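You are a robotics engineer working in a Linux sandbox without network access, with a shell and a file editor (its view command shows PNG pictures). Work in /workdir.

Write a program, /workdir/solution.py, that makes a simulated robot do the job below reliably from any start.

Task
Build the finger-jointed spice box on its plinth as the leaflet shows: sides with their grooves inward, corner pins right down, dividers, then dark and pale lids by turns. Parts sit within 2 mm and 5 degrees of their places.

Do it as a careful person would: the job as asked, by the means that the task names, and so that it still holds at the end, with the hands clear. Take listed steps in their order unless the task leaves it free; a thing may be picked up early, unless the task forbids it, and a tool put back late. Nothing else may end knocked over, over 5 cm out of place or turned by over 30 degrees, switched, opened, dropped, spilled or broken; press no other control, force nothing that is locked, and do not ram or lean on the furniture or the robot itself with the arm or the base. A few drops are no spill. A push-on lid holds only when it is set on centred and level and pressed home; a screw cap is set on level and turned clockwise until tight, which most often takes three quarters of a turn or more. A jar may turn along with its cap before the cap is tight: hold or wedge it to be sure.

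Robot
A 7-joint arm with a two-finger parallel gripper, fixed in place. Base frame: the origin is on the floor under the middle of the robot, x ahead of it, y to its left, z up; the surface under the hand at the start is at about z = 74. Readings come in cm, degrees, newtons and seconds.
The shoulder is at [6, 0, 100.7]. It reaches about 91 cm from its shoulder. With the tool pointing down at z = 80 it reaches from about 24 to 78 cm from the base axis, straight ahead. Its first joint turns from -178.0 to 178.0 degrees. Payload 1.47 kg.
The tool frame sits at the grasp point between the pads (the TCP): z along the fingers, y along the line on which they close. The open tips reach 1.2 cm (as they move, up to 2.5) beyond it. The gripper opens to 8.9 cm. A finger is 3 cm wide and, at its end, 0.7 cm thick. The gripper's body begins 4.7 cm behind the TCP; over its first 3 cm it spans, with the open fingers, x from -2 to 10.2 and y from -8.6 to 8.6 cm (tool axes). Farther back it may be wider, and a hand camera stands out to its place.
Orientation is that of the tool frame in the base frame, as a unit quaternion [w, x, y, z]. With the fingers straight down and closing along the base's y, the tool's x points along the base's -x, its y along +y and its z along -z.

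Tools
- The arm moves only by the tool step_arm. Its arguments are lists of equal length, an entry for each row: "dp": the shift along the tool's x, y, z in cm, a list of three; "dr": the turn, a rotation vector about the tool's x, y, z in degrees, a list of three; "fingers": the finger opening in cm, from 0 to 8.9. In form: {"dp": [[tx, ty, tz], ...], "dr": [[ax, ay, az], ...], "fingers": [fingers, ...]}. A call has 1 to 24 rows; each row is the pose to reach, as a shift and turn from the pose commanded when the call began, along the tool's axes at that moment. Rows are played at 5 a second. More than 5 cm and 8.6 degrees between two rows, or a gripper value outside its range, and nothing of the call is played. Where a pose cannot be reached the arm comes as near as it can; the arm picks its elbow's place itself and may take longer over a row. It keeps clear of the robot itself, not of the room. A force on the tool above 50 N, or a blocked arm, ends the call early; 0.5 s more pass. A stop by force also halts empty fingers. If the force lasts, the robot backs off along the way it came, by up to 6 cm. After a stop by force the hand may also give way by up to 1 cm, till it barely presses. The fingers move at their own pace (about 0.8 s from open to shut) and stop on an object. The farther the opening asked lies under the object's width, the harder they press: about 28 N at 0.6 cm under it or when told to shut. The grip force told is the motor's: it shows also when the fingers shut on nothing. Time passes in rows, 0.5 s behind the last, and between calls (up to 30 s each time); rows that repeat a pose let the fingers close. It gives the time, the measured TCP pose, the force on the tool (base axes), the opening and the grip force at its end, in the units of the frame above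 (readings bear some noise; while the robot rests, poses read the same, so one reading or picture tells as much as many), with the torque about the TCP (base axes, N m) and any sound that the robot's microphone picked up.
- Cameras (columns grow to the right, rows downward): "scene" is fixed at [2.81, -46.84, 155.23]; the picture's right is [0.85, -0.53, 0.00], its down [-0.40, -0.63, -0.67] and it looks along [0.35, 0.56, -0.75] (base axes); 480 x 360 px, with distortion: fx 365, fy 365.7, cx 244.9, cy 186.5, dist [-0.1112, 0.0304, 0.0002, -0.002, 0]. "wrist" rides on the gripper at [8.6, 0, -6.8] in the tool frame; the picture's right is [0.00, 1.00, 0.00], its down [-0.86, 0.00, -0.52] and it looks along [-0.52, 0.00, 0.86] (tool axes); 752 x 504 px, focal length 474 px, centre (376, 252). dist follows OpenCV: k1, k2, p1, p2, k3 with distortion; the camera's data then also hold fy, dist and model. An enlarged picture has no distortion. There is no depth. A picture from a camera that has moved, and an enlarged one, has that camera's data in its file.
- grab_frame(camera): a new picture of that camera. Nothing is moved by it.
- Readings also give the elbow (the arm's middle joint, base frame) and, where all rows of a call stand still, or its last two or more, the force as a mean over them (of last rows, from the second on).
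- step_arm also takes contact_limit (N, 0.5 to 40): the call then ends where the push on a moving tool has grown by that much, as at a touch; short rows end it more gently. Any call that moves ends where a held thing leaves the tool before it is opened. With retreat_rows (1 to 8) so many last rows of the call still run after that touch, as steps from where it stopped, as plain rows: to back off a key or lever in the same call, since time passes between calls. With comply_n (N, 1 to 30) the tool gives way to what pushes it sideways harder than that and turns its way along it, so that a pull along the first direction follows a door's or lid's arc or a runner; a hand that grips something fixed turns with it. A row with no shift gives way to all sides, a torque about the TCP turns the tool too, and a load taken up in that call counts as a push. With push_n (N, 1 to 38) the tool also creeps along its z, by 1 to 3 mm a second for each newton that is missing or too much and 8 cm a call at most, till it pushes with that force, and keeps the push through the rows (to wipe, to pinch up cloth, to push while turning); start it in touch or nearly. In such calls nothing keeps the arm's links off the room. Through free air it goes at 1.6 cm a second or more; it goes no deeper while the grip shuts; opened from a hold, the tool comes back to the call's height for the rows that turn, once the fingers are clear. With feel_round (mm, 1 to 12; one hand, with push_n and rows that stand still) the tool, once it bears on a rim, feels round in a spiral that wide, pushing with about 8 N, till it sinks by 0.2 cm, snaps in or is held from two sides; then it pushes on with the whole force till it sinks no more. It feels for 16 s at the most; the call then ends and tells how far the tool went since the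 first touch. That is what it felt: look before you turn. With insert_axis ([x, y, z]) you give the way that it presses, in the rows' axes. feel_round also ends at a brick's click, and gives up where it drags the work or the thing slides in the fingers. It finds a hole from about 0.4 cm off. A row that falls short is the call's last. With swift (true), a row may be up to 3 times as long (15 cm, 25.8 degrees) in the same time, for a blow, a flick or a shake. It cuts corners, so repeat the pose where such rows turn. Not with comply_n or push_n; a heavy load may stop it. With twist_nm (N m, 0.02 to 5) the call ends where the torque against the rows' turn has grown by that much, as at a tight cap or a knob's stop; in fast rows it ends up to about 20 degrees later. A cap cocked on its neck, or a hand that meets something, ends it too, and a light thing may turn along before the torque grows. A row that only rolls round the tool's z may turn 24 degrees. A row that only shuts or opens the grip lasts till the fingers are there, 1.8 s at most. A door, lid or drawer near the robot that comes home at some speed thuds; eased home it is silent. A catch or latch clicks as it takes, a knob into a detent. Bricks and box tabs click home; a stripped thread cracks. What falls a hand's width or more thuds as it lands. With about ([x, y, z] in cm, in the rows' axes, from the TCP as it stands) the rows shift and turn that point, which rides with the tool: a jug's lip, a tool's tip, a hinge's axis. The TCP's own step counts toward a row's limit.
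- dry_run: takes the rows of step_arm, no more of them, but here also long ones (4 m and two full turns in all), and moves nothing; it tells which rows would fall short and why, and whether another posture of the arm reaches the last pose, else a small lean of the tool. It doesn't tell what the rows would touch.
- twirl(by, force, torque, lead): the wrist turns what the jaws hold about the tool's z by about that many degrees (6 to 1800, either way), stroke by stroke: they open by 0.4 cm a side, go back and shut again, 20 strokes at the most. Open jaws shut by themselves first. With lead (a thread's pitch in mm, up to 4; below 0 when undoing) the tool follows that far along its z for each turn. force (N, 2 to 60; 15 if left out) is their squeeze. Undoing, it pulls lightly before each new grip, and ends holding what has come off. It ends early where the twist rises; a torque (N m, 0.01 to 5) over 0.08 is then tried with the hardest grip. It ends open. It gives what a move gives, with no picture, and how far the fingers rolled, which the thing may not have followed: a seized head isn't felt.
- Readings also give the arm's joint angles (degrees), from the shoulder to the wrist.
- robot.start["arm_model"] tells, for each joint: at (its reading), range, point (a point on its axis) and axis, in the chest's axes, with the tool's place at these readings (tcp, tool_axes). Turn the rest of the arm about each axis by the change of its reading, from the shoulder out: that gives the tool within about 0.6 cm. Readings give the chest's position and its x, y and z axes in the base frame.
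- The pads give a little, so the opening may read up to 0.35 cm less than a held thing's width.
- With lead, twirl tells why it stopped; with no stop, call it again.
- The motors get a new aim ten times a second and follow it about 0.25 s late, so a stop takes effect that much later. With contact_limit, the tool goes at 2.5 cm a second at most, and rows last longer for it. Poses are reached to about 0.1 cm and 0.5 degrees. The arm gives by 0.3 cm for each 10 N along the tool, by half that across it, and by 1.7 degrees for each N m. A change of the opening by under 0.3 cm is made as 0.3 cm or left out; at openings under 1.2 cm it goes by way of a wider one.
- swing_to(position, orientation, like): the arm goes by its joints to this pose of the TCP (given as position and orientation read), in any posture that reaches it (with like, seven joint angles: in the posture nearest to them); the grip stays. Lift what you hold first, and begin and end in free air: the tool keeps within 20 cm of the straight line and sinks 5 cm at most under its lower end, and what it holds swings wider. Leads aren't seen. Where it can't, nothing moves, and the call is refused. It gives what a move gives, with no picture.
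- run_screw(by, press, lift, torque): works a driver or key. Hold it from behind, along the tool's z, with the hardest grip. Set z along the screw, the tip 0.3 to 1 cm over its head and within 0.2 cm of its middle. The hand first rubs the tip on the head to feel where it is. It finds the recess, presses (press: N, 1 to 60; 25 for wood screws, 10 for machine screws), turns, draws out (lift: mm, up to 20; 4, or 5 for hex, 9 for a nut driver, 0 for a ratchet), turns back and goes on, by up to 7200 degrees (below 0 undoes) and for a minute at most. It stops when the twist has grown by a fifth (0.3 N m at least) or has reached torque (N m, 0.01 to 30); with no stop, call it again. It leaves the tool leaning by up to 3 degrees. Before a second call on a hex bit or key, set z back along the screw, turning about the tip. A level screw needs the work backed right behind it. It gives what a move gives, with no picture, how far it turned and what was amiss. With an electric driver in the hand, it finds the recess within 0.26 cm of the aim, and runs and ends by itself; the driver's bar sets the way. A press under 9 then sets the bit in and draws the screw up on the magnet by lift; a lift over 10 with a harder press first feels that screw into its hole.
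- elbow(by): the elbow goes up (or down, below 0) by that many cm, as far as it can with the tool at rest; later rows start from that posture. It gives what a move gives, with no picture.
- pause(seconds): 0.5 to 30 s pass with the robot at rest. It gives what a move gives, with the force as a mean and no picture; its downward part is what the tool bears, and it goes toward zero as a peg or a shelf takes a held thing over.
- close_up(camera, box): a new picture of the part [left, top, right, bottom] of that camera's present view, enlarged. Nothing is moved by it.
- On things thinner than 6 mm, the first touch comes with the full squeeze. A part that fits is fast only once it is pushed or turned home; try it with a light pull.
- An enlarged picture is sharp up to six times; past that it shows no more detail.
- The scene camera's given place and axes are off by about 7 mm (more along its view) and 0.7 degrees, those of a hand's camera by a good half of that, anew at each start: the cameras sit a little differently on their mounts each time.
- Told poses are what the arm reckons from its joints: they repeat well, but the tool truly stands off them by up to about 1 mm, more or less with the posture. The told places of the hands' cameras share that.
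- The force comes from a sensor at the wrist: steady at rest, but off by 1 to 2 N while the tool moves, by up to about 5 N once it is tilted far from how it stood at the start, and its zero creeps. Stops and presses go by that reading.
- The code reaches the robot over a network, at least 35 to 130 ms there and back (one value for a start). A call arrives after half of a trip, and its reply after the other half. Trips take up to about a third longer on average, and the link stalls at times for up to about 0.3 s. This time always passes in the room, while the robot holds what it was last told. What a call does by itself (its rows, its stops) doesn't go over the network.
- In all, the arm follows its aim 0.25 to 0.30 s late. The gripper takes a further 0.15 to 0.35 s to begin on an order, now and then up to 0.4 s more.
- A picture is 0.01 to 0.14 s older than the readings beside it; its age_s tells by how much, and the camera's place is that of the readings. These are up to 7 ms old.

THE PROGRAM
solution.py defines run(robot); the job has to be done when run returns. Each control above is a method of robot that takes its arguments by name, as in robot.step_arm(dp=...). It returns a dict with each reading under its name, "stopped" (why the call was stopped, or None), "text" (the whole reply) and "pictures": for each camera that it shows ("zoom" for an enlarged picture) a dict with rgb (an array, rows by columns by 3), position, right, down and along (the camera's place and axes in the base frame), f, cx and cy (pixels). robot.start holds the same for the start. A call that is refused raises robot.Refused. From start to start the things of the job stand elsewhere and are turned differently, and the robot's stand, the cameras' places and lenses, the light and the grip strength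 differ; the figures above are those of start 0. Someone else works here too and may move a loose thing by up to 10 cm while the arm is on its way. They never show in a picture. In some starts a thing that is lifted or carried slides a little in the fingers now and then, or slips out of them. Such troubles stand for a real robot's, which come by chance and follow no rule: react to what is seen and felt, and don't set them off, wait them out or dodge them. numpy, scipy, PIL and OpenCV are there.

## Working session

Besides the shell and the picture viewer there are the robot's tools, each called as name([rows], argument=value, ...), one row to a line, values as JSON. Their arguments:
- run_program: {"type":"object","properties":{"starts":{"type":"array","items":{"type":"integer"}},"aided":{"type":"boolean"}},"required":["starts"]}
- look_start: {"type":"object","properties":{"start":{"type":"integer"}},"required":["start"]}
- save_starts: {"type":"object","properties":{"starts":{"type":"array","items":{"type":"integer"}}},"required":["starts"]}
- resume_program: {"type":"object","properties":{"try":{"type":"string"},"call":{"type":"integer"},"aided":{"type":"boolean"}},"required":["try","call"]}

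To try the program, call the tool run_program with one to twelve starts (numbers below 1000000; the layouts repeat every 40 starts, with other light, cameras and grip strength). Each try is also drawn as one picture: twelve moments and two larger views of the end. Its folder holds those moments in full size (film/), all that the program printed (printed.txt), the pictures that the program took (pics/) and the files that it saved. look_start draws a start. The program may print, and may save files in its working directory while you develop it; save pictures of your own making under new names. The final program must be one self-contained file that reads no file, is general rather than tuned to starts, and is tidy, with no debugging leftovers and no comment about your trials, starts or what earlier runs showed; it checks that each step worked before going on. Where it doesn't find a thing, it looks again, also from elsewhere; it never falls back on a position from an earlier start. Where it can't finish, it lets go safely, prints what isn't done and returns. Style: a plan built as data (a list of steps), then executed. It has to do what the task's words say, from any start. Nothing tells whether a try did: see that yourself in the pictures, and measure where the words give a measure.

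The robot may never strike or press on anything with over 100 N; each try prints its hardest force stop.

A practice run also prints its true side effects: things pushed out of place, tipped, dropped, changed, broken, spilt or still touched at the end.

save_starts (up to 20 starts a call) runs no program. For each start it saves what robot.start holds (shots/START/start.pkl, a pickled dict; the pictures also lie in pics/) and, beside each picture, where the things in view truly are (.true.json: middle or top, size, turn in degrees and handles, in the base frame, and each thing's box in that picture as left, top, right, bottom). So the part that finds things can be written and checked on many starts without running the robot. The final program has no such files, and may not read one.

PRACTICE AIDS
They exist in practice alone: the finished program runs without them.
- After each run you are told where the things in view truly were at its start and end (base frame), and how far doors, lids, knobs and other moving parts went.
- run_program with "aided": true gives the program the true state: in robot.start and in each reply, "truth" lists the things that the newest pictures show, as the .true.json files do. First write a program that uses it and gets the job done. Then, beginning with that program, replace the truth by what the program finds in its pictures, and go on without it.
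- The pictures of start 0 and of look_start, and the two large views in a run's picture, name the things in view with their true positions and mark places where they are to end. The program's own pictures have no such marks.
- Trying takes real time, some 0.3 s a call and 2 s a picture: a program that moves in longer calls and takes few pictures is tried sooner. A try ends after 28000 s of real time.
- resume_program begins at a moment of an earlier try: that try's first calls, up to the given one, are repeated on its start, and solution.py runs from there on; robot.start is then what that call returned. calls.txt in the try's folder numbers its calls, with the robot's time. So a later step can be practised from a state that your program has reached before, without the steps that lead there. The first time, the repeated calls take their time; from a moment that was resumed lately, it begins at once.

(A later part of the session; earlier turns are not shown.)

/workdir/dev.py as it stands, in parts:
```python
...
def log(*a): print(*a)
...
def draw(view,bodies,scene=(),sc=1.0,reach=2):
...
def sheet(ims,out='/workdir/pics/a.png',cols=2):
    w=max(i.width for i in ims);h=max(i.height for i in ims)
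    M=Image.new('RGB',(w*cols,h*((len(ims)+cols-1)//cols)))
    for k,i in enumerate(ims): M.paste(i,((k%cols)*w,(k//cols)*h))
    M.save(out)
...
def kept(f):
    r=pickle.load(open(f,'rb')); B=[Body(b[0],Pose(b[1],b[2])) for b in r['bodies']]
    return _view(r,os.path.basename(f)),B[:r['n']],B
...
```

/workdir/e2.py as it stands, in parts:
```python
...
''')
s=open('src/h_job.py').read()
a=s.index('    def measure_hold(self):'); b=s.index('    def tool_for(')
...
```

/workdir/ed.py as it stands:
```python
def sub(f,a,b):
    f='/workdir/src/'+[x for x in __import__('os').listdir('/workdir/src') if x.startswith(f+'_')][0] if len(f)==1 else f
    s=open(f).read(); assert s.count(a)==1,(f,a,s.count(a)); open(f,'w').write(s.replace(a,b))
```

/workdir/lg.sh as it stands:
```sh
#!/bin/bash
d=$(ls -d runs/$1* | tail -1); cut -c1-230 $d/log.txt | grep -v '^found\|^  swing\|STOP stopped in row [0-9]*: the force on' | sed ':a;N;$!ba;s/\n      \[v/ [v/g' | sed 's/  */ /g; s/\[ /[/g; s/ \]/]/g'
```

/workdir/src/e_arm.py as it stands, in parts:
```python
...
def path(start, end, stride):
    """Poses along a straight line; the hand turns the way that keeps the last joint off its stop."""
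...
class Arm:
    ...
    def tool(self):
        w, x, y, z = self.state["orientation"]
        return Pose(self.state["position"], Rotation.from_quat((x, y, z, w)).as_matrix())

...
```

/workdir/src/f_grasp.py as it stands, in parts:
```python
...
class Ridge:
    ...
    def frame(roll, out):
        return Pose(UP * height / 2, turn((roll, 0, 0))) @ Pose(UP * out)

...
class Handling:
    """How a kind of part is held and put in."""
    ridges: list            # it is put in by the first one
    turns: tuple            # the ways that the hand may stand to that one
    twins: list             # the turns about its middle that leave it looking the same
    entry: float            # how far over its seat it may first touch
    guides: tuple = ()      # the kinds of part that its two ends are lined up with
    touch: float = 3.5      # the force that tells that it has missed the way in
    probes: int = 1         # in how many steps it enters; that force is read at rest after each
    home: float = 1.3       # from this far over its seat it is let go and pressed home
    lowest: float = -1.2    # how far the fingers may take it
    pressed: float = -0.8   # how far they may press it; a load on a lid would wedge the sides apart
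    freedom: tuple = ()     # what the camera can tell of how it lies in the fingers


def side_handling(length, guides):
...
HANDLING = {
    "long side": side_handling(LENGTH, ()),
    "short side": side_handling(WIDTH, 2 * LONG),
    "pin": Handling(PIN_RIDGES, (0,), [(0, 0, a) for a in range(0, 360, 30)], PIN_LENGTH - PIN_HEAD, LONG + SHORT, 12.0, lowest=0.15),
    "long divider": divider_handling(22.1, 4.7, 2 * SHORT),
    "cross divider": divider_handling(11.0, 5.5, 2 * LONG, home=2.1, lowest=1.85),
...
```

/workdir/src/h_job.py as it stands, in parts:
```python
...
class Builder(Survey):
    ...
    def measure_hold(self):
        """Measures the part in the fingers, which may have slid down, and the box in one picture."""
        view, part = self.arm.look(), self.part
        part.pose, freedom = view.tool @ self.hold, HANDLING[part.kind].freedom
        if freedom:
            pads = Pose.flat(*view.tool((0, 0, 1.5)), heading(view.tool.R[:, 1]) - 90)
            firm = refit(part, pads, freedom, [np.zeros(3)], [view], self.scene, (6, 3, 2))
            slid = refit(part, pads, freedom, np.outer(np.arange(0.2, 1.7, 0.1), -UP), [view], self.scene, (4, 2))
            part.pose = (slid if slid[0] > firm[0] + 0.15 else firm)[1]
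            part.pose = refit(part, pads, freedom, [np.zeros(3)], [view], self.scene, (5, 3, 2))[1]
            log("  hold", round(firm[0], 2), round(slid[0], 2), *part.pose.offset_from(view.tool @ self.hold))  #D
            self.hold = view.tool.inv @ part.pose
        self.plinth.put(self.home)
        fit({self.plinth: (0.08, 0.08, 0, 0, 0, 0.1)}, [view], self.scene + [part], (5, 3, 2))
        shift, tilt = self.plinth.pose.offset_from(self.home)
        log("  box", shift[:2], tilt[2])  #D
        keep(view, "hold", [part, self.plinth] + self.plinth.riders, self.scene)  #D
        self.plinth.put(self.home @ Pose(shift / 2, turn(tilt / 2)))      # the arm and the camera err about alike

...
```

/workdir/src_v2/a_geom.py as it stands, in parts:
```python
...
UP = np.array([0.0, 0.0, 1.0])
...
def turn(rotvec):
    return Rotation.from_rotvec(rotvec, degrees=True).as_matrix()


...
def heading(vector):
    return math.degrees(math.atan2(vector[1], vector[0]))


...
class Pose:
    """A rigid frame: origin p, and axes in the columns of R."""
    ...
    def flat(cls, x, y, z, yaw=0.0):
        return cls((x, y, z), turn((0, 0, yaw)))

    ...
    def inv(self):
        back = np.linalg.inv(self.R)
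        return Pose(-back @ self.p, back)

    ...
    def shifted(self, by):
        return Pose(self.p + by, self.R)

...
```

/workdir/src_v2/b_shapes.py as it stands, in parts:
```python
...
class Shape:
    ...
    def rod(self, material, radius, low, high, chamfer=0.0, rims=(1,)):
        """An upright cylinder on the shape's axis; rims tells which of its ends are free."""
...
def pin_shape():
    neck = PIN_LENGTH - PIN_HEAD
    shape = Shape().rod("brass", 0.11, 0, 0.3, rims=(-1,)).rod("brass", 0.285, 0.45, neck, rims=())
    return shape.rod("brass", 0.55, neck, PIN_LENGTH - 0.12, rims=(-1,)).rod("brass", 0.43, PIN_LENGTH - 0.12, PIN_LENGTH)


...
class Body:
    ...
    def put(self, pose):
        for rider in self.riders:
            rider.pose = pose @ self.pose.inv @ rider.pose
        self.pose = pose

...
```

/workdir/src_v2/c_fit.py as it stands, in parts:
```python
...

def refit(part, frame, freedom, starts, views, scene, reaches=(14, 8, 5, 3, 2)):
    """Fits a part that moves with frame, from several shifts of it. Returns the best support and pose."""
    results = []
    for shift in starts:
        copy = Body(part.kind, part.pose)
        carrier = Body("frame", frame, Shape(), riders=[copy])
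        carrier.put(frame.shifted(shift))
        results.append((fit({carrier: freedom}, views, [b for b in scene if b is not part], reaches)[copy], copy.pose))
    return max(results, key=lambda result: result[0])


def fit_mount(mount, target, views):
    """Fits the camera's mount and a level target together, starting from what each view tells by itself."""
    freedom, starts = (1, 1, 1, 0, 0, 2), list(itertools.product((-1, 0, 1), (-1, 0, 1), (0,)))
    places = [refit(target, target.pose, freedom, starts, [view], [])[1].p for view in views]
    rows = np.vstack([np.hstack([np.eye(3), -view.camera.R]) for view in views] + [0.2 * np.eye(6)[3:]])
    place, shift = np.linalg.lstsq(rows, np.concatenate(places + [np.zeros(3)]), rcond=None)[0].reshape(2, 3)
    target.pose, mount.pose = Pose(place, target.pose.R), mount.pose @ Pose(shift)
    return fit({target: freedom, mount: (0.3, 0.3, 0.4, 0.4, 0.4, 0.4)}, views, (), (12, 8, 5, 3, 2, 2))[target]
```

View /workdir/runs/030_start110/film.png

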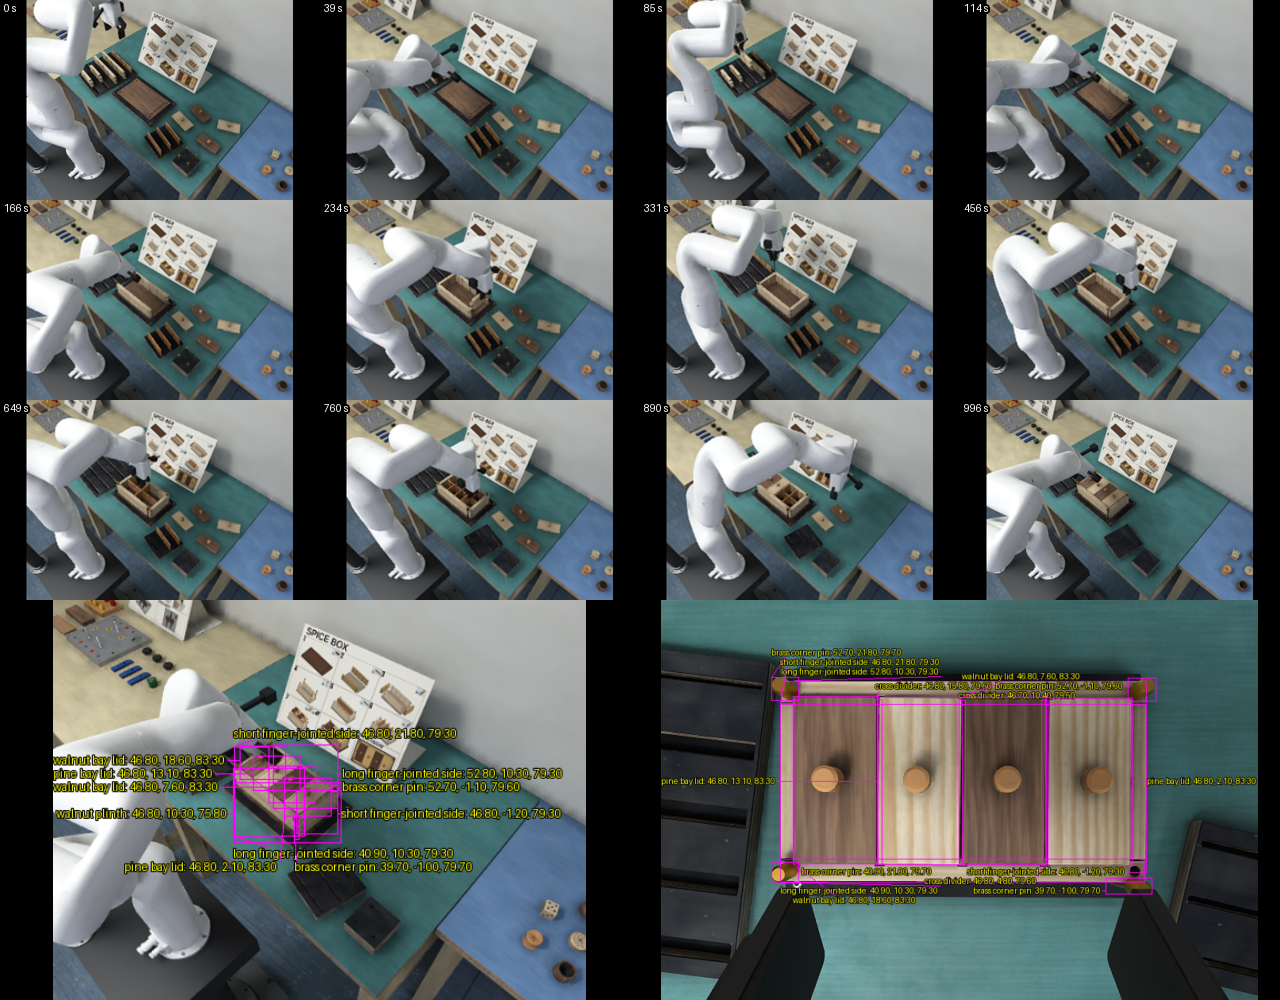

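```bash
cd /workdir && ./lg.sh 030_start110 | awk '/== far long/,/== corner pin 1/' | grep -v 'sight\|state' | cut -c1-170 | head -60; ./lg.sh 030_start110 | awk '/== long divider/,/== cross divider 1/' | grep -v 'sight\|state\|hold\|box' | cut -c1-170
```

```text
== far long side 68.1
choice 0.6 True [45.35 41.06 74.3] [0. 0. 83.3] grasp [-0. -0. 6.22] [180. -0. 0.] 1.4 goal [-0. -5.9 0.] [-0. -0. 0.]
 gripped 1.4 27.5 [0.6 0.5 0.3] [v006]
 lined up [0. 0. 0.] [0. 0. 0.]
 hold 0.98 0.83 [0.01 0.04 0.] [-0. 0.08 -0.03]
 box [0.02 -0.01] -0.005 [v007]
 hold 0.98 0.83 [-0. -0. -0.] [-0. 0.05 -0.]
 box [-0. 0.] -0.014 [v008]
 hold 0.99 0.86 [0.01 -0. 0.] [-0. -0.02 0.01]
 box [-0. -0.01] -0.003 [v009]
 ledge True -0.001 [0.7 -0.1 0.7] aim-tool [-0.03 0.02 -0.04]
 slid False [0.6 0. -0.3] [-0.04 0.03 0.09]
 inspect [0.03 0.]1.0 [v010]
== near long side 116.8
choice 0.7 True [51.03 40.4 74.32] [0. 0. 83.4] grasp [-0. -0. 6.22] [180. -0. 0.] 1.4 goal [-0. 5.9 0.] [-0. -0. 180.]
 gripped 1.4 28.0 [0.8 0. 0.3] [v013]
 lined up [0. 0. 0.] [0. 0. 0.]
 hold 0.72 0.5 [0. 0.05 -0.01] [-0. -0.04 -0.]
 box [-0.02 -0.07] 0.03 [v014]
 hold 0.7 0.5 [0.01 -0. 0.] [-0. 0.03 -0.01]
 box [-0.03 -0.05] 0.036 [v015]
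 hold 0.96 0.81 [-0.01 -0. -0.] [-0. -0.03 -0.01]
 box [-0.01 -0.04] -0.012 [v016]
 ledge True -0.023 [0.5 0.5 -0.4] aim-tool [-0.01 -0.04 -0.01]
 slid False [0.1 0.2 0.5] [0. 0.06 0.06]
 inspect [0.04 -0.03]1.0 [0.12 0.11]0.9 [v017]
== left short side 166.8
choice 6.0 True [39.69 41.72 74.31] [-0. -0. 83.4] grasp [0. 0. 6.22] [0. 180. 0.] 1.4 goal [11.45 0. 0.] [-0. 0. 90.]
 gripped 1.4 27.7 [0.5 0. 0.5] [v020]
 lined up [0.11 -0.12 0.] [-0.03 -0.04 0.]
 hold 0.9 0.68 [-0.02 -0. 0.] [-0.01 -0.01 0.07]
 box [-0.05 0.] 0.005 [v021]
 hold 0.91 0.73 [-0. 0. 0.] [-0.01 0.01 0.03]
 box [-0.03 0.01] -0.003 [v022]
 hold 0.96 0.79 [-0. -0. 0.] [-0.01 0.02 0.01]
 box [-0.04 0.] -0.027 [v023]
 ledge True 0.008 [0.6 0.3 0.5] aim-tool [0. -0.02 -0.01]
 slid False [0.3 0.6 1.1] [0. 0. 0.1]
 inspect [0. 0.01]1.0 [0.07 0.15]1.0 [0.13 0.08]1.0 [v024]
== right short side 212.2
choice 0.1 True [34.05 42.38 74.3] [-0. -0. 83.3] grasp [-0. -0. 6.22] [180. -0. 0.] 1.4 goal [-11.45 0. 0.] [-0. -0. -90.]
 gripped 1.4 28.3 [0.5 0.1 0.4] [v027]
 lined up [-0.01 0. 0.] [-0.11 0.07 0.]
 hold 0.93 0.69 [0. 0.04 0.02] [-0.02 0.1 -0.11]
 box [0.03 -0.04] -0.101 [v028]
 hold 0.93 0.82 [-0. 0.01 0.01] [-0.02 0.04 -0.07]
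 box [0.03 -0.02] -0.068 [v029]
 hold 0.95 0.88 [-0. 0. 0.01] [-0.01 0.03 -0.03]
 box [0.04 -0.02] -0.081 [v030]
 ledge True -0.004 [0.2 0.5 0.5] aim-tool [-0.01 -0.02 -0.01]
 slid True [0.3 0.8 1.4] [-0.03 -0.14 0.09]
 inspect [0.01 -0.02]1.0 [0.07 0.13]1.0 [0.14 0.06]1.0 [-0.26 0.1]1.0 [v031]
== corner pin 1 257.3
== long divider 475.9
choice 1.6 True [56.49 39.75 74.31] [0. 0. -96.7] grasp [0. 0. 4.88] [0. 180. 0.] 0.5 goal [0. 0. 0.5] [-0. -0. 180.]
 gripped 0.48 26.5 [0.9 0.7 0.6] [v056]
INJECT long divider lift 2
TROUBLE injected drop
== long divider 496.8
 examine long divider [56.43 40.05 73.9] [v057]
 identify [(0.97, 0.1), (0.97, 0.1), (0.97, 0.1), (0.69, 0.04), (0.97, 0.1)]
 level 0.968 0.966 0.198
 truth [([56.5, 39.9, 76.7], -97.0, 0)]
 inspect [0.03 -0.08]1.0 [-0.03 0.03]1.0 [0.05 0.03]1.0 [-0.21 -0.05]1.0 [v058]
choice 1.6 True [56.44 39.93 74.3] [0. -0. 83.5] grasp [-0. -0. 4.88] [180. -0. 0.] 0.5 goal [0. 0. 0.5] [-0. -0. 0.]
 gripped 0.48 26.8 [0.9 0.8 0.3] [v061]
 lined up [0.05 0.02 -0.] [-0.21 -0.04 0.]
 lowered (0, 0, 0) 0.054 [0.8 0.8 0.9] [-0.09, 0.15, 0.02] aim-tool [-0.01 -0.04 -0.02]
 pressed 2.5 True -0.036 -0.033 [0.9 0.8 0.8]
 inspect [0.04 -0.08]1.0 [-0.03 0.03]1.0 [0.05 0.01]0.9 [-0.2 -0.05]0.9 [v063]
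== cross divider 1 607.1
```

```bash
cd /workdir && ./lg.sh 030_start136 | grep '^==\|INJECT\|TROUBLE\|DROPPED\|choice\|put down\|shove\|UNWIND\|truth\|pushed\|SOUND' | cut -c1-200
```

```text
== far long side 88.7
choice 2.8 True [53.56 52. 74.25] [0. 0. 97.9] grasp [-0.21 0. 6.45] [179.3 -0. 15.7] 1.4 goal [0. -5.9 0.] [0. 0. -0.]
== near long side 137.7
choice 5.8 True [59.25 52.77 74.28] [0. 0. 97.8] grasp [-0.61 0. 6.62] [173.9 -0. 46.6] 1.4 goal [0. 5.9 -0.] [-0. -0. 180.]
INJECT long side lift 4
 SOUND : thud
TROUBLE injected drop
DROPPED long side [59.24 52.12 92.04] in box frame [31.86 -2.39 15.88]
== near long side 158.5
 truth [([62.8, 20.3, 79.3], 90.0, 0), ([59.2, 52.7, 77.4], 98.0, 0)]
choice 5.8 True [59.24 52.66 74.33] [0. -0. 97.8] grasp [-0.61 0. 6.62] [173.9 -0. 46.6] 1.4 goal [0. 5.9 -0.] [-0. -0. 180.]
== left short side 265.7
choice 1.9 True [47.93 51.22 74.29] [-0. -0. 97.8] grasp [0. 0. 6.22] [0. 180. 0.] 1.4 goal [11.45 -0. 0.] [0. -0. 90.]
== right short side 312.1
choice 0.3 True [42.27 50.44 74.28] [-0. -0. 97.9] grasp [-0. -0. 6.22] [180. -0. 0.] 1.4 goal [-11.45 0. 0.] [0. 0. -90.]
== corner pin 1 358.9
choice 0.0 True [46.74 -22.58 74.45] [0. 0. 150.] grasp [-0. 0. 9.82] [0. 180. 0.] 1.1 goal [11.45 5.9 -0.9] [-0. -0. 120.]
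== corner pin 2 412.1
choice 0.0 True [51.55 -22.59 74.45] [0. 0. 150.] grasp [-0. 0. 9.82] [0. 180. 0.] 1.1 goal [11.45 -5.9 -0.9] [-0. -0. 120.]
TROUBLE stopped in row 10: the held thing left the tool; the commanded pose is now the measured one
DROPPED pin [55.06 13.85 95.5] in box frame [-6.41 1.8 19.34]
== corner pin 2 433.7
 truth [([46.7, -17.8, 78.8], -90.0, 0), ([51.5, -17.8, 78.8], -90.0, 0), ([50.9, 31.8, 79.7], -28.0, 0), ([54.5, 7.4, 79.7], -52.0, 7), ([55.3, -7.2, 75.6], -90.0, 0), ([83.8, -22.6, 75.6], -107.0, 0
choice 0.1 True [54.6 7.73 75.24] [-0. -0. -161.9] grasp [-0. 0. 9.82] [0. 180. 0.] 1.1 goal [11.45 -5.9 -0.9] [-0. -0. 120.]
== corner pin 3 537.8
choice 0.1 True [46.71 -17.79 74.46] [0. -0. 150.] grasp [-0. 0. 9.82] [0. 180. 0.] 1.1 goal [-11.45 5.9 -0.9] [0. -0. 90.]
== corner pin 4 587.4
choice 0.1 True [51.58 -17.8 74.46] [-0. 0. 150.] grasp [-0. 0. 9.82] [0. 180. 0.] 1.1 goal [-11.45 -5.9 -0.9] [0. -0. 90.]
== long divider 636.8
choice 27.4 True [64.69 53.51 74.29] [-0. 0. -82.2] grasp [6.06 0. 5.29] [-0. -150. -0.] 0.5 goal [0. 0. 0.5] [-0. -0. 180.]
INJECT long divider lift 2
TROUBLE injected drop
DROPPED long divider [65.47 47.5 91.06] in box frame [27.24 -8.62 14.9]
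== long divider 658.4
 truth [([62.1, 52.6, 76.0], -80.0, 90)]
choice 41.0 False [64.48 52.97 75.96] [-64.3 -76.5 76.5] grasp [-3.5 -2.56 2.35] [-84.9 35.2 -35.2] 4.7 goal [64.31 55.81 85.34] [63.6 72.8 -63.3]
 put down 0 0.059 [0.4 0.2 0.8] 4.68
== long divider 762.2
 truth [([65.2, 53.6, 85.4], 8.0, 90)]
choice 20.5 True [65. 55.93 85.35] [75.8 -63. 71.8] grasp [0.59 0. 5.29] [-0. -150. -0.] 0.5 goal [0. 0. 0.5] [-0. -0. 180.]
== cross divider 1 893.4
choice 0.5 True [39.05 -4.26 74.28] [-0. -0. 86.] grasp [0. 0. 5.68] [0. 180. 0.] 0.5 goal [0. 0. 0.5] [0. -0. 90.]
TROUBLE stopped in row 5: the held thing left the tool; the commanded pose is now the measured one
DROPPED cross divider [38.93 -4.34 91.34] in box frame [-24.59 17.93 15.18]
== cross divider 1 914.2
 truth [([38.9, -4.1, 77.2], -94.0, 3), ([43.8, -4.6, 77.1], -94.0, 0), ([48.6, -4.9, 77.1], -94.0, 0)]
choice 0.6 True [39.08 -4.11 74.25] [-3. -2.8 86.] grasp [0. 0. 5.68] [0. 180. 0.] 0.5 goal [0. 0. 0.5] [0. -0. 90.]
== cross divider 2 1016.2
choice 0.6 True [43.81 -4.58 74.26] [-0. -0. 86.] grasp [0. 0. 5.68] [0. 180. 0.] 0.5 goal [5.5 0. 0.5] [0. -0. 90.]
INJECT cross divider lift 3
 SOUND : thud
TROUBLE injected drop
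DROPPED cross divider [43.73 -4.69 91.49] in box frame [-24.94 13.13 15.33]
== cross divider 2 1039.0
 truth [([56.8, 20.3, 79.6], 0.0, 0), ([43.8, -4.7, 77.2], -94.0, 4), ([48.5, -4.9, 77.1], -94.0, 0)]
choice 0.7 True [43.68 -4.64 74.29] [2.9 2.5 86.1] grasp [0. 0. 5.68] [0. 180. 0.] 0.5 goal [5.5 0. 0.5] [0. -0. 90.]
TROUBLE stopped in row 5: the held thing left the tool; the commanded pose is now the measured one
DROPPED cross divider [44.01 -4.77 91.46] in box frame [-25.02 12.85 15.3]
== cross divider 2 1103.8
 truth [([56.8, 20.3, 79.6], 0.0, 0), ([43.6, -4.7, 77.1], -94.0, 0), ([48.4, -4.9, 77.1], -94.0, 0)]
choice 0.6 True [43.66 -4.75 74.27] [-0. -0. 86.2] grasp [0. 0. 5.68] [0. 180. 0.] 0.5 goal [5.5 0. 0.5] [0. -0. 90.]
== cross divider 3 1206.1
choice 0.5 True [48.6 -4.92 74.26] [-0. -0. 86.] grasp [0. 0. 5.68] [0. 180. 0.] 0.5 goal [-5.5 0. 0.5] [0. -0. 90.]
INJECT cross divider carry 4
 SOUND : thud
TROUBLE injected drop
DROPPED cross divider [54.29 8.74 91.38] in box frame [-11.52 2.57 15.22]
== cross divider 3 1229.4
 truth [([56.8, 20.3, 79.6], 0.0, 0), ([56.8, 25.8, 79.5], 0.0, 0), ([53.7, -2.8, 75.8], 60.0, 93)]
choice 40.3 False [51.38 -1.4 75.86] [-55.7 93.6 -89.5] grasp [1.03 -2.52 2.75] [-87.8 -23.5 23.5] 5.5 goal [48.14 -9.72 79.82] [-72.2 -67.4 -71.9]
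 SOUND : thud stopped in row 16: the held thing
TROUBLE stopped in row 16: the held thing left the tool; the commanded pose is now the measured one
DROPPED cross divider [47.2 -6.24 92.87] in box frame [-26.5 9.66 16.71]
== cross divider 3 1519.0
 truth [([56.8, 20.3, 79.6], 0.0, 0), ([56.8, 25.8, 79.5], 0.0, 0), ([50.0, -15.7, 77.7], 71.0, 95)]
choice 30.1 False [52.62 -16.52 77.85] [-90.3 -49.1 65.6] grasp [-1.56 -2.47 2.75] [-84.9 35.2 -35.2] 5.5 goal [38.96 -5.07 79.83] [-66.4 71.2 66.3]
 put down 0 1.411 [-0.4 0.1 0.8] 5.49
 put down 0.1 1.421 [-0.5 0.4 0.8] 5.49
 put down -0.1 1.401 [-0.5 0.1 0.5] 5.49
 put down 0.2 0.011 [-0.4 0.1 1.] 5.49
== cross divider 3 1635.7
 truth [([56.8, 20.3, 79.6], 0.0, 0), ([56.8, 25.8, 79.5], 0.0, 0), ([39.0, -2.3, 79.9], -91.0, 90)]
choice 11.5 True [38.85 -5.05 79.77] [-72. -67.5 -72.] grasp [1.68 0. 6.04] [-0. -140. -0.] 0.5 goal [-5.5 0. 0.5] [0. -0. 90.]
== dark lid on bay 1 1740.2
choice 0.3 True [62.88 -20.71 73.74] [-0. 0. -110.1] grasp [0. -0. 4.23] [173.9 46.6 0.] 1.58 goal [8.25 0. 5.4] [0. 0. -90.]
INJECT dark lid lift 4
 SOUND : thud
TROUBLE injected drop
DROPPED dark lid [62.76 -20.71 90.1] in box frame [-40.97 -5.9 13.94]
== dark lid on bay 1 1764.4
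 truth [([70.2, -5.3, 75.6], -96.0, 0), ([62.8, -20.6, 75.6], 65.0, 0)]
choice 0.3 True [62.84 -20.64 73.9] [0. -0. -114.5] grasp [0. -0. 4.23] [173.9 46.6 0.] 1.58 goal [8.25 0. 5.4] [0. 0. -90.]
== pale lid on bay 2 1857.6
choice 0.3 True [55.38 -7.14 73.86] [-0. 0. -90.4] grasp [0. -0. 4.23] [173.9 46.6 0.] 1.58 goal [2.75 0. 5.4] [0. 0. -90.]
== dark lid on bay 3 1906.5
choice 0.4 True [70.31 -5.25 73.83] [-0. 0. -95.9] grasp [0. -0. 4.23] [173.9 46.6 0.] 1.58 goal [-2.75 0. 5.4] [0. 0. -90.]
INJECT dark lid lift 3
TROUBLE injected drop
DROPPED dark lid [70.19 -5.27 91.15] in box frame [-25.53 -13.33 14.99]
== dark lid on bay 3 1929.1
 truth [([70.4, -5.5, 75.6], -102.0, 0), ([56.9, 28.6, 83.3], 180.0, 0)]
choice 0.4 True [70.44 -5.51 73.93] [-0. 0. -102.5] grasp [0. -0. 4.23] [173.9 46.6 0.] 1.58 goal [-2.75 0. 5.4] [0. 0. -90.]
== pale lid on bay 4 2028.2
choice 5.7 True [83.84 -22.7 73.84] [0. 0. 73.3] grasp [0. 0.64 4.63] [110.4 -110.4 29.6] 1.58 goal [-8.25 0. 5.4] [0. -0. 90.]
INJECT pale lid lift 4
 SOUND : thud
TROUBLE injected drop
DROPPED pale lid [83.15 -22.49 91.52] in box frame [-42.75 -26.29 15.36]
== pale lid on bay 4 2051.0
 truth [([56.8, 23.1, 83.3], 0.0, 0), ([83.6, -22.7, 75.6], -106.0, 0)]
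choice 5.4 True [83.65 -22.7 73.97] [0. 0. 73.8] grasp [0. 0.64 4.63] [110.4 -110.4 29.6] 1.58 goal [-8.25 0. 5.4] [0. -0. 90.]
```

```bash
cd /workdir && ./lg.sh 030_start110 | grep 'inspect\|pushed' | tail -12 | cut -c1-150; ./lg.sh 030_start136 | grep 'inspect\|pushed' | tail -2 | cut -c1-150; echo; for d in runs/019_* runs/02[45]_* runs/030_start1[13]*; do echo $d; ./lg.sh ${d#runs/} | awk '/== corner pin 1/{exit} /slid/{s=$0} /inspect/{print s, $0}' | tail -2 | cut -c1-170; done
```

```text
 inspect [0.07 -0.07]1.0 [-0.02 0.05]1.0 [0.08 0.04]1.0 [-0.19 -0.04]1.0 [v053]
 inspect [0.03 -0.08]1.0 [-0.03 0.03]1.0 [0.05 0.03]1.0 [-0.21 -0.05]1.0 [v058]
 inspect [0.04 -0.08]1.0 [-0.03 0.03]1.0 [0.05 0.01]0.9 [-0.2 -0.05]0.9 [v063]
 inspect [0.05 -0.07]0.9 [0.03 0.06]1.0 [0.06 0.03]0.9 [-0.19 -0.03]0.9 [v068]
 inspect [0.06 -0.06]1.0 [0.07 0.06]0.9 [0.09 0.03]0.9 [-0.18 -0.03]1.0 [v073]
 inspect [0.05 -0.08]0.8 [0.04 0.07]0.9 [0.06 0.03]0.9 [-0.19 -0.04]1.0 [v078]
 inspect [0.05 -0.1]0.7 [0.05 0.05]0.8 [0.07 0.01]1.0 [-0.19 -0.06]0.9 [v083]
 inspect [0.05 -0.06]0.7 [0.05 0.08]0.9 [0.07 0.04]1.0 [-0.19 -0.03]1.0 [v088]
 inspect [0.09 -0.08]1.0 [0.07 0.08]1.0 [0.09 0.01]1.0 [-0.18 -0.04]0.9 [v093]
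 inspect [0.07 -0.1]1.0 [0.06 0.04]1.0 [0.08 -0.01]1.0 [-0.18 -0.06]1.0 [v098]
 pushed right short side [0.01 -0.04 -0.] [1.4 0.6 0.5]
 inspect [0.08 -0.08]1.0 [0.06 0.06]1.0 [0.07 0.02]1.0 [-0.01 -0.04]1.0 [v099]
 inspect [0.01 -0.09]1.0 [0.06 0.01]0.9 [0.12 -0.08]1.0 [0.01 0.03]0.9 [v159]
 inspect [0.03 -0.08]1.0 [0.03 0.02]0.9 [0.1 -0.06]1.0 [-0.01 0.02]1.0 [v164]

runs/019_start44
runs/019_start45
runs/019_start46
runs/019_start47
runs/024_start56
 slid False [-0.1 0.2 0.1] [-0.03 -0.03 0.09]  inspect [-0.04 -0.04]1.0 [-0.01 0.01]1.0 [0.01 0.03]1.0 [v024]
 slid False [-0.2 -0.5 0.] [0. -0.02 0.09]  inspect [-0.04 -0.07]1.0 [0.01 -0.]1.0 [-0. 0.]1.0 [-0.04 -0.07]1.0 [v031]
runs/024_start57
 slid False [-0.2 -0.5 -0.5] [0.04 0.01 0.13]  inspect [-0.1 -0.14]0.9 [0.05 0.03]0.9 [0.05 -0.04]1.0 [v048]
 slid False [0.7 -1.5 -0.1] [0.04 -0.03 0.1]  inspect [-0.01 -0.16]0.9 [0.05 0.01]1.0 [0.04 -0.05]1.0 [-0.03 -0.06]1.0 [v055]
runs/024_start58
 slid False [-0.1 -1. 0.7] [0.02 0.03 0.11]  inspect [0.07 0.05]1.0 [-0.01 0.02]1.0 [0.01 -0.05]0.9 [v038]
 slid False [-0.1 -1. 0.7] [0.02 0.03 0.11]  inspect [0.04 0.09]1.0 [-0.03 0.01]1.0 [-0.01 -0.06]1.0 [0.06 0.1]1.0 [v043]
runs/024_start59
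 slid False [-0.2 -0.6 0.1] [0.01 -0.06 0.07]  inspect [-0.12 -0.04]1.0 [-0.02 -0.]1.0 [0.02 -0.02]1.0 [v026]
 slid False [-0.8 -1.3 0.7] [-0.01 -0.01 0.1]  inspect [-0.06 -0.07]1.0 [-0.02 0.01]1.0 [-0.01 -0.04]1.0 [-0.05 -0.01]1.0 [v033]
runs/025_start60
 slid False [0.2 0.5 -0.1] [-0.03 -0.02 0.07]  inspect [0.01 -0.05]1.0 [-0. 0.11]1.0 [0.02 -0.]1.0 [v024]
 slid False [0. -0.3 0.1] [0.01 -0.04 0.09]  inspect [-0.01 -0.08]1.0 [-0.01 0.07]1.0 [-0.01 -0.03]1.0 [-0.09 -0.02]1.0 [v043]
runs/025_start61
 slid False [0.4 0. 0.6] [-0.03 -0.04 0.05]  inspect [0.07 -0.09]1.0 [v011]
 slid False [-0.4 0.3 0.4] [-0.01 0.02 0.04]  inspect [0.07 -0.1]1.0 [0.08 0.02]0.9 [v018]
runs/025_start62
 slid False [0.4 -0.1 -0.3] [-0. -0.05 0.13]  inspect [-0.1 -0.07]1.0 [v015]
runs/025_start96
 slid False [0.3 1.4 2.4] [-0.03 -0.02 0.07]  inspect [0.03 0.01]1.0 [0.05 0.13]1.0 [0.1 0.1]1.0 [v032]
 slid False [0.1 0.2 0.] [-0.01 -0.04 0.1]  inspect [0.04 -0.03]1.0 [0.05 0.12]1.0 [0.1 0.07]1.0 [-0.12 0.11]1.0 [v039]
runs/030_start110
 slid False [0.3 0.6 1.1] [0. 0. 0.1]  inspect [0. 0.01]1.0 [0.07 0.15]1.0 [0.13 0.08]1.0 [v024]
 slid True [0.3 0.8 1.4] [-0.03 -0.14 0.09]  inspect [0.01 -0.02]1.0 [0.07 0.13]1.0 [0.14 0.06]1.0 [-0.26 0.1]1.0 [v031]
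runs/030_start136
 slid False [-0.3 0.5 0.5] [-0.01 -0. 0.07]  inspect [-0.01 -0.08]1.0 [0.04 0.05]1.0 [0.03 -0.04]1.0 [v031]
 slid False [0.2 -0.4 -0.4] [0.02 0.02 0.09]  inspect [-0.02 -0.12]1.0 [0.02 0.04]1.0 [0.02 -0.07]1.0 [-0.04 -0.06]1.0 [v038]
```

```bash
cd /workdir && python3 - <<'E'
import glob,re
from collections import Counter
tot=Counter()
for d in sorted(glob.glob('runs/0[123]*')):
    try: L=open(d+'/log.txt').read().splitlines()
    except: continue
    if int(d[5:8])<19 or d[5:8]=='023': continue
    step='';cur=[]
    for l in L+['== end 0']:
        if l.startswith('=='):
            if cur:
                k=' '.join(step.split()[:2]); tot[k]+=1
                if len(cur)>1: print(d[5:],step,cur)
            step=' '.join(l.split()[1:-1]); cur=[]
        if 'lowered' in l: cur.append(float(l.split(')')[1].split()[0]))
print(tot)
E
python3 - <<'E'
import os; os.chdir('/workdir')
from dev import *
ims=[]
for n in (40,45,46,47):
    v,B,S=kept(glob.glob(f'runs/030_start110/v{n:03d}*')[0])
    ims.append(draw(v,B[:1],S,2.0).crop((500,300,1000,1008)))
sheet(ims,cols=4)
E
```

```text
Traceback (most recent call last):
  File "<stdin>", line 15, in <module>
ValueError: could not convert string to float: 'True'
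```

View /workdir/pics/a.png

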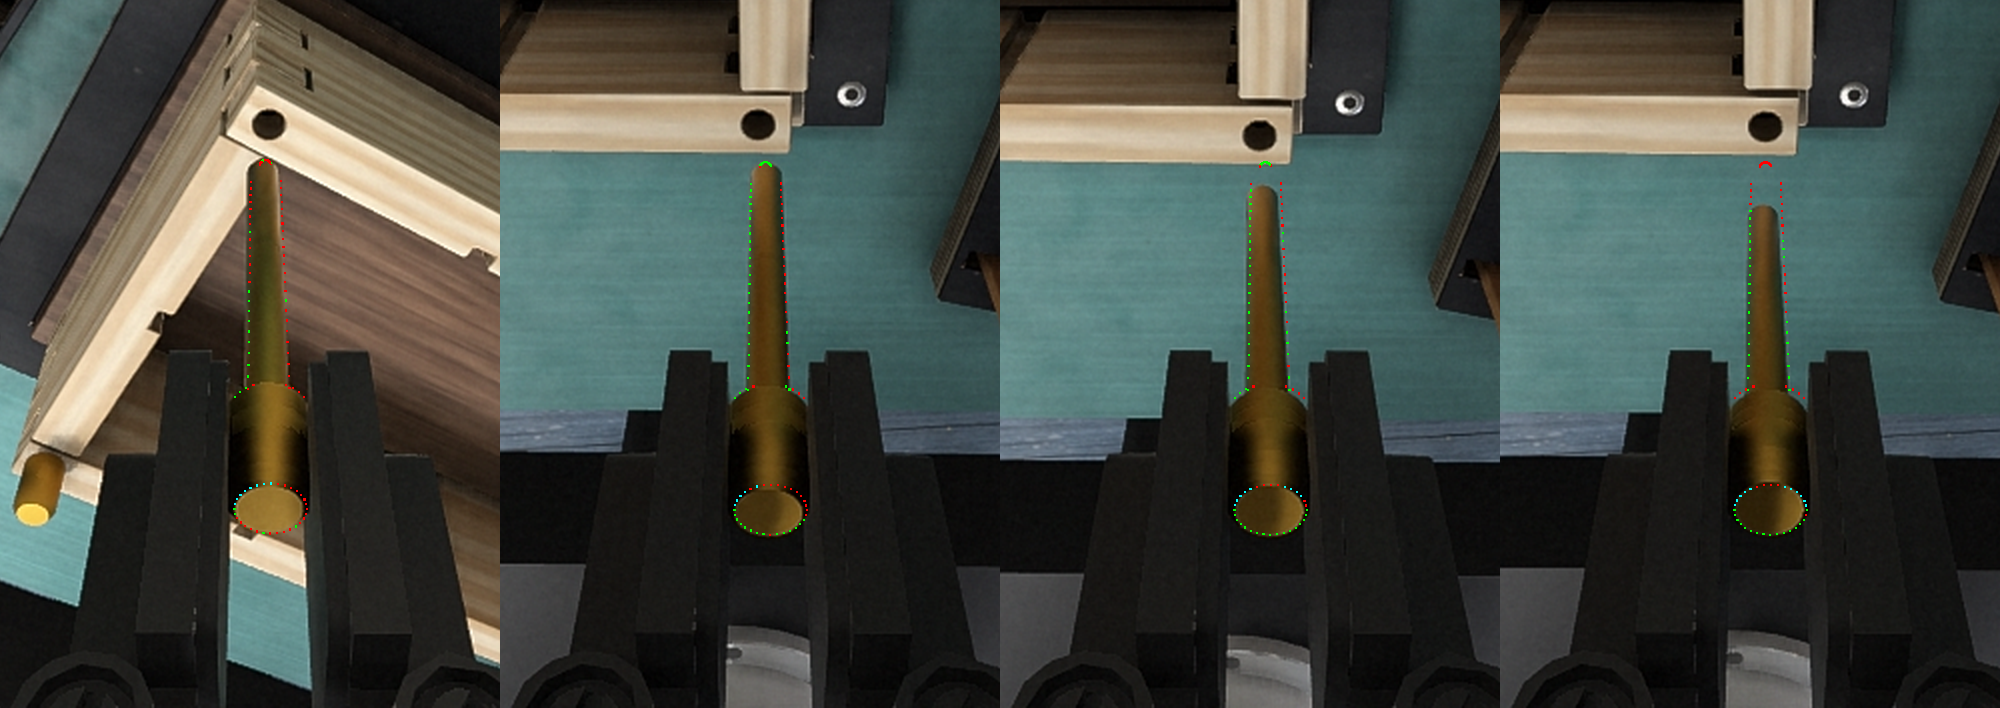

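```bash
cd /workdir && python3 - <<'E'
from ed import sub
import re
# refit: starts are poses relative to the frame
sub('c','''def refit(part, frame, freedom, starts, views, scene, reaches=(14, 8, 5, 3, 2)):
    """Fits a part that moves with frame, from several shifts of it. Returns the best support and pose."""
    results = []
    for shift in starts:''','''def refit(part, frame, freedom, views, scene, reaches=(14, 8, 5, 3, 2), starts=(Pose(),)):
    """Fits a part that moves with frame, from several starts in that frame. Returns the best support and pose."""
    results = []
    for start in starts:''')
sub('c','carrier.put(frame.shifted(shift))','carrier.put(frame @ start)')
sub('c','list(itertools.product((-1, 0, 1), (-1, 0, 1), (0,)))','[Pose((x, y, 0)) for x in (-1, 0, 1) for y in (-1, 0, 1)]')
sub('c','refit(target, target.pose, freedom, starts, [view], [])','refit(target, target.pose, freedom, [view], [], starts=starts)')
for f in ('src/d_find.py','src/g_survey.py','src/h_job.py'):
    s=open(f).read(); open(f,'w').write(s.replace(' [np.zeros(3)],',''))
sub('h','''slid = refit(part, pads, freedom, np.outer(np.arange(0.2, 1.7, 0.1), -UP), [view], self.scene, (4, 2))''','''slid = refit(part, pads, freedom, [view], self.scene, (4, 2), HANDLING[part.kind].slips)''')
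sub('f','''    freedom: tuple = ()     # what the camera can tell of how it lies in the fingers
''','''    freedom: tuple = ()     # what the camera can tell of how it lies in the fingers
    slips: tuple = tuple(Pose(-drop * UP) for drop in np.arange(0.2, 1.7, 0.1))     # how it may have moved in them
''')
sub('b','.rod("brass", 0.285, 0.45, neck, rims=())','.rod("brass", 0.285, 0.45, neck, rims=(-1,))')
E
cat > t34.py <<'E'
from dev import *
import time
fs=[]
for d in sorted(glob.glob('runs/0[23][045]_*')):
    if not os.path.exists(d+'/log.txt'): continue
    step=''
    for l in open(d+'/log.txt'):
        if l.startswith('=='): step=l
        if 'pin' in step and '[v' in l:
            fs+=glob.glob(d+'/'+l.split('[')[-1][:4]+'_hold.pk')
print(len(fs))
slips=[Pose(-drop*UP,turn((0,t,0))) for drop in (0,.3,.6) for t in np.arange(-9,9.1,1.5)]
for f in fs[int(sys.argv[1])::2]:
    v,B,S=kept(f); part=B[0]; t=time.time()
    pads = Pose.flat(*v.tool((0, 0, 1.9)), heading(v.tool.R[:, 1]) - 90)
    fr=(0.02,0.02,0.1,0.05,1.0,0)
    firm=refit(part,pads,fr,[v],S,(4,3,2)); slid=refit(part,pads,fr,[v],S,(4,2),slips)
    o=lambda p:(pads.inv(p.p)-pads.inv(part.pose.p)).round(2)
    print(f[5:26],round(firm[0],2),o(firm[1]),round(slid[0],2),o(slid[1]),'%.0fs'%(time.time()-t),flush=True)
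E
export OMP_NUM_THREADS=1; (python3 t34.py 0 > o0.txt 2>&1 &); python3 t34.py 1 > o1.txt 2>&1; sleep 3; cat o0.txt o1.txt | sort
```

```text
024_start56/v035_hold 0.66 [-0.06  0.02  0.01] 0.72 [0.74 0.03 0.06] 1s
024_start56/v040_hold 0.73 [-0.06 -0.01  0.05] 0.74 [-0.06 -0.01  0.04] 1s
024_start56/v045_hold 0.67 [-0.03  0.01 -0.01] 0.7 [0.97 0.01 0.05] 1s
024_start56/v050_hold 0.83 [-0.1  -0.01 -0.03] 0.83 [-0.11 -0.   -0.03] 1s
024_start57/v059_hold 0.8 [-0.03  0.01  0.05] 0.81 [-0.03  0.01  0.05] 1s
024_start57/v064_hold 0.62 [-0.03  0.01  0.05] 0.66 [ 0.67  0.   -0.64] 1s
024_start57/v069_hold 0.55 [-0.05  0.01  0.03] 0.52 [-0.05  0.01  0.03] 1s
024_start57/v074_hold 0.84 [-0.06 -0.02 -0.03] 0.88 [-0.11 -0.02 -0.03] 1s
024_start58/v047_hold 0.79 [-0.04  0.02 -0.02] 0.78 [-0.04  0.02 -0.02] 1s
024_start58/v052_hold 0.67 [-0.01 -0.01  0.  ] 0.72 [ 0.31 -0.02 -0.62] 1s
024_start58/v057_hold 0.76 [-0.06  0.   -0.  ] 0.76 [-0.05  0.   -0.  ] 1s
024_start58/v062_hold 0.84 [ 0.01  0.02 -0.  ] 0.87 [ 0.03  0.02 -0.  ] 1s
024_start59/v037_hold 0.86 [-0.06  0.04  0.02] 0.88 [-0.06  0.04  0.02] 1s
024_start59/v042_hold 0.63 [-0.08  0.04  0.07] 0.74 [ 0.22  0.03 -0.59] 1s
024_start59/v047_hold 0.92 [-0.03  0.02  0.02] 0.92 [-0.03  0.02  0.02] 1s
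024_start59/v052_hold 0.89 [-0.05  0.03  0.04] 0.9 [-0.04  0.03  0.04] 1s
025_start60/v047_hold 0.87 [-0.06  0.02  0.02] 0.87 [-0.06  0.02  0.01] 1s
025_start60/v056_hold 0.69 [-0.05 -0.01  0.  ] 0.78 [ 0.27 -0.01 -0.64] 1s
025_start60/v061_hold 0.62 [-0.03  0.   -0.02] 0.75 [ 0.77 -0.01 -0.01] 1s
025_start60/v070_hold 0.91 [0.04 0.02 0.03] 0.91 [0.05 0.02 0.03] 1s
025_start96/v043_hold 0.86 [-0.04  0.02  0.01] 0.86 [-0.04  0.02  0.01] 1s
025_start96/v048_hold 0.78 [-0.08 -0.01 -0.09] 0.71 [ 0.19 -0.02 -0.63] 1s
025_start96/v053_hold 0.72 [-0.   -0.01  0.04] 0.73 [-0.36  0.01  0.04] 1s
025_start96/v058_hold 0.9 [-0.04 -0.01 -0.1 ] 0.91 [-0.05 -0.01 -0.07] 1s
030_start110/v035_hol 0.88 [-0.05  0.   -0.  ] 0.9 [-0.06  0.   -0.01] 1s
030_start110/v040_hol 0.73 [-0.12 -0.04  0.04] 0.72 [-0.13 -0.04  0.04] 1s
030_start110/v045_hol 0.64 [-0.02  0.    0.03] 0.68 [ 1.18 -0.01  0.14] 1s
030_start110/v046_hol 0.61 [ 0.01 -0.    0.03] 0.7 [ 0.48 -0.01  0.04] 0s
030_start110/v047_hol 0.47 [0.03 0.01 0.01] 0.71 [0.93 0.01 0.08] 1s
030_start110/v052_hol 0.91 [-0.07 -0.01 -0.  ] 0.9 [-0.16 -0.02  0.01] 1s
030_start136/v042_hol 0.81 [-0.04  0.03  0.03] 0.8 [1.04 0.02 0.11] 1s
030_start136/v052_hol 0.57 [-0.06  0.01  0.06] 0.69 [1.12 0.03 0.06] 1s
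030_start136/v053_hol 0.34 [ 0.01  0.03 -0.06] 0.53 [ 1.06  0.02 -0.  ] 1s
030_start136/v058_hol 0.66 [-0.    0.02  0.02] 0.72 [ 1.19 -0.    0.13] 0s
030_start136/v063_hol 0.77 [-0.02  0.01 -0.05] 0.78 [-0.03  0.01 -0.03] 1s
35
35
```

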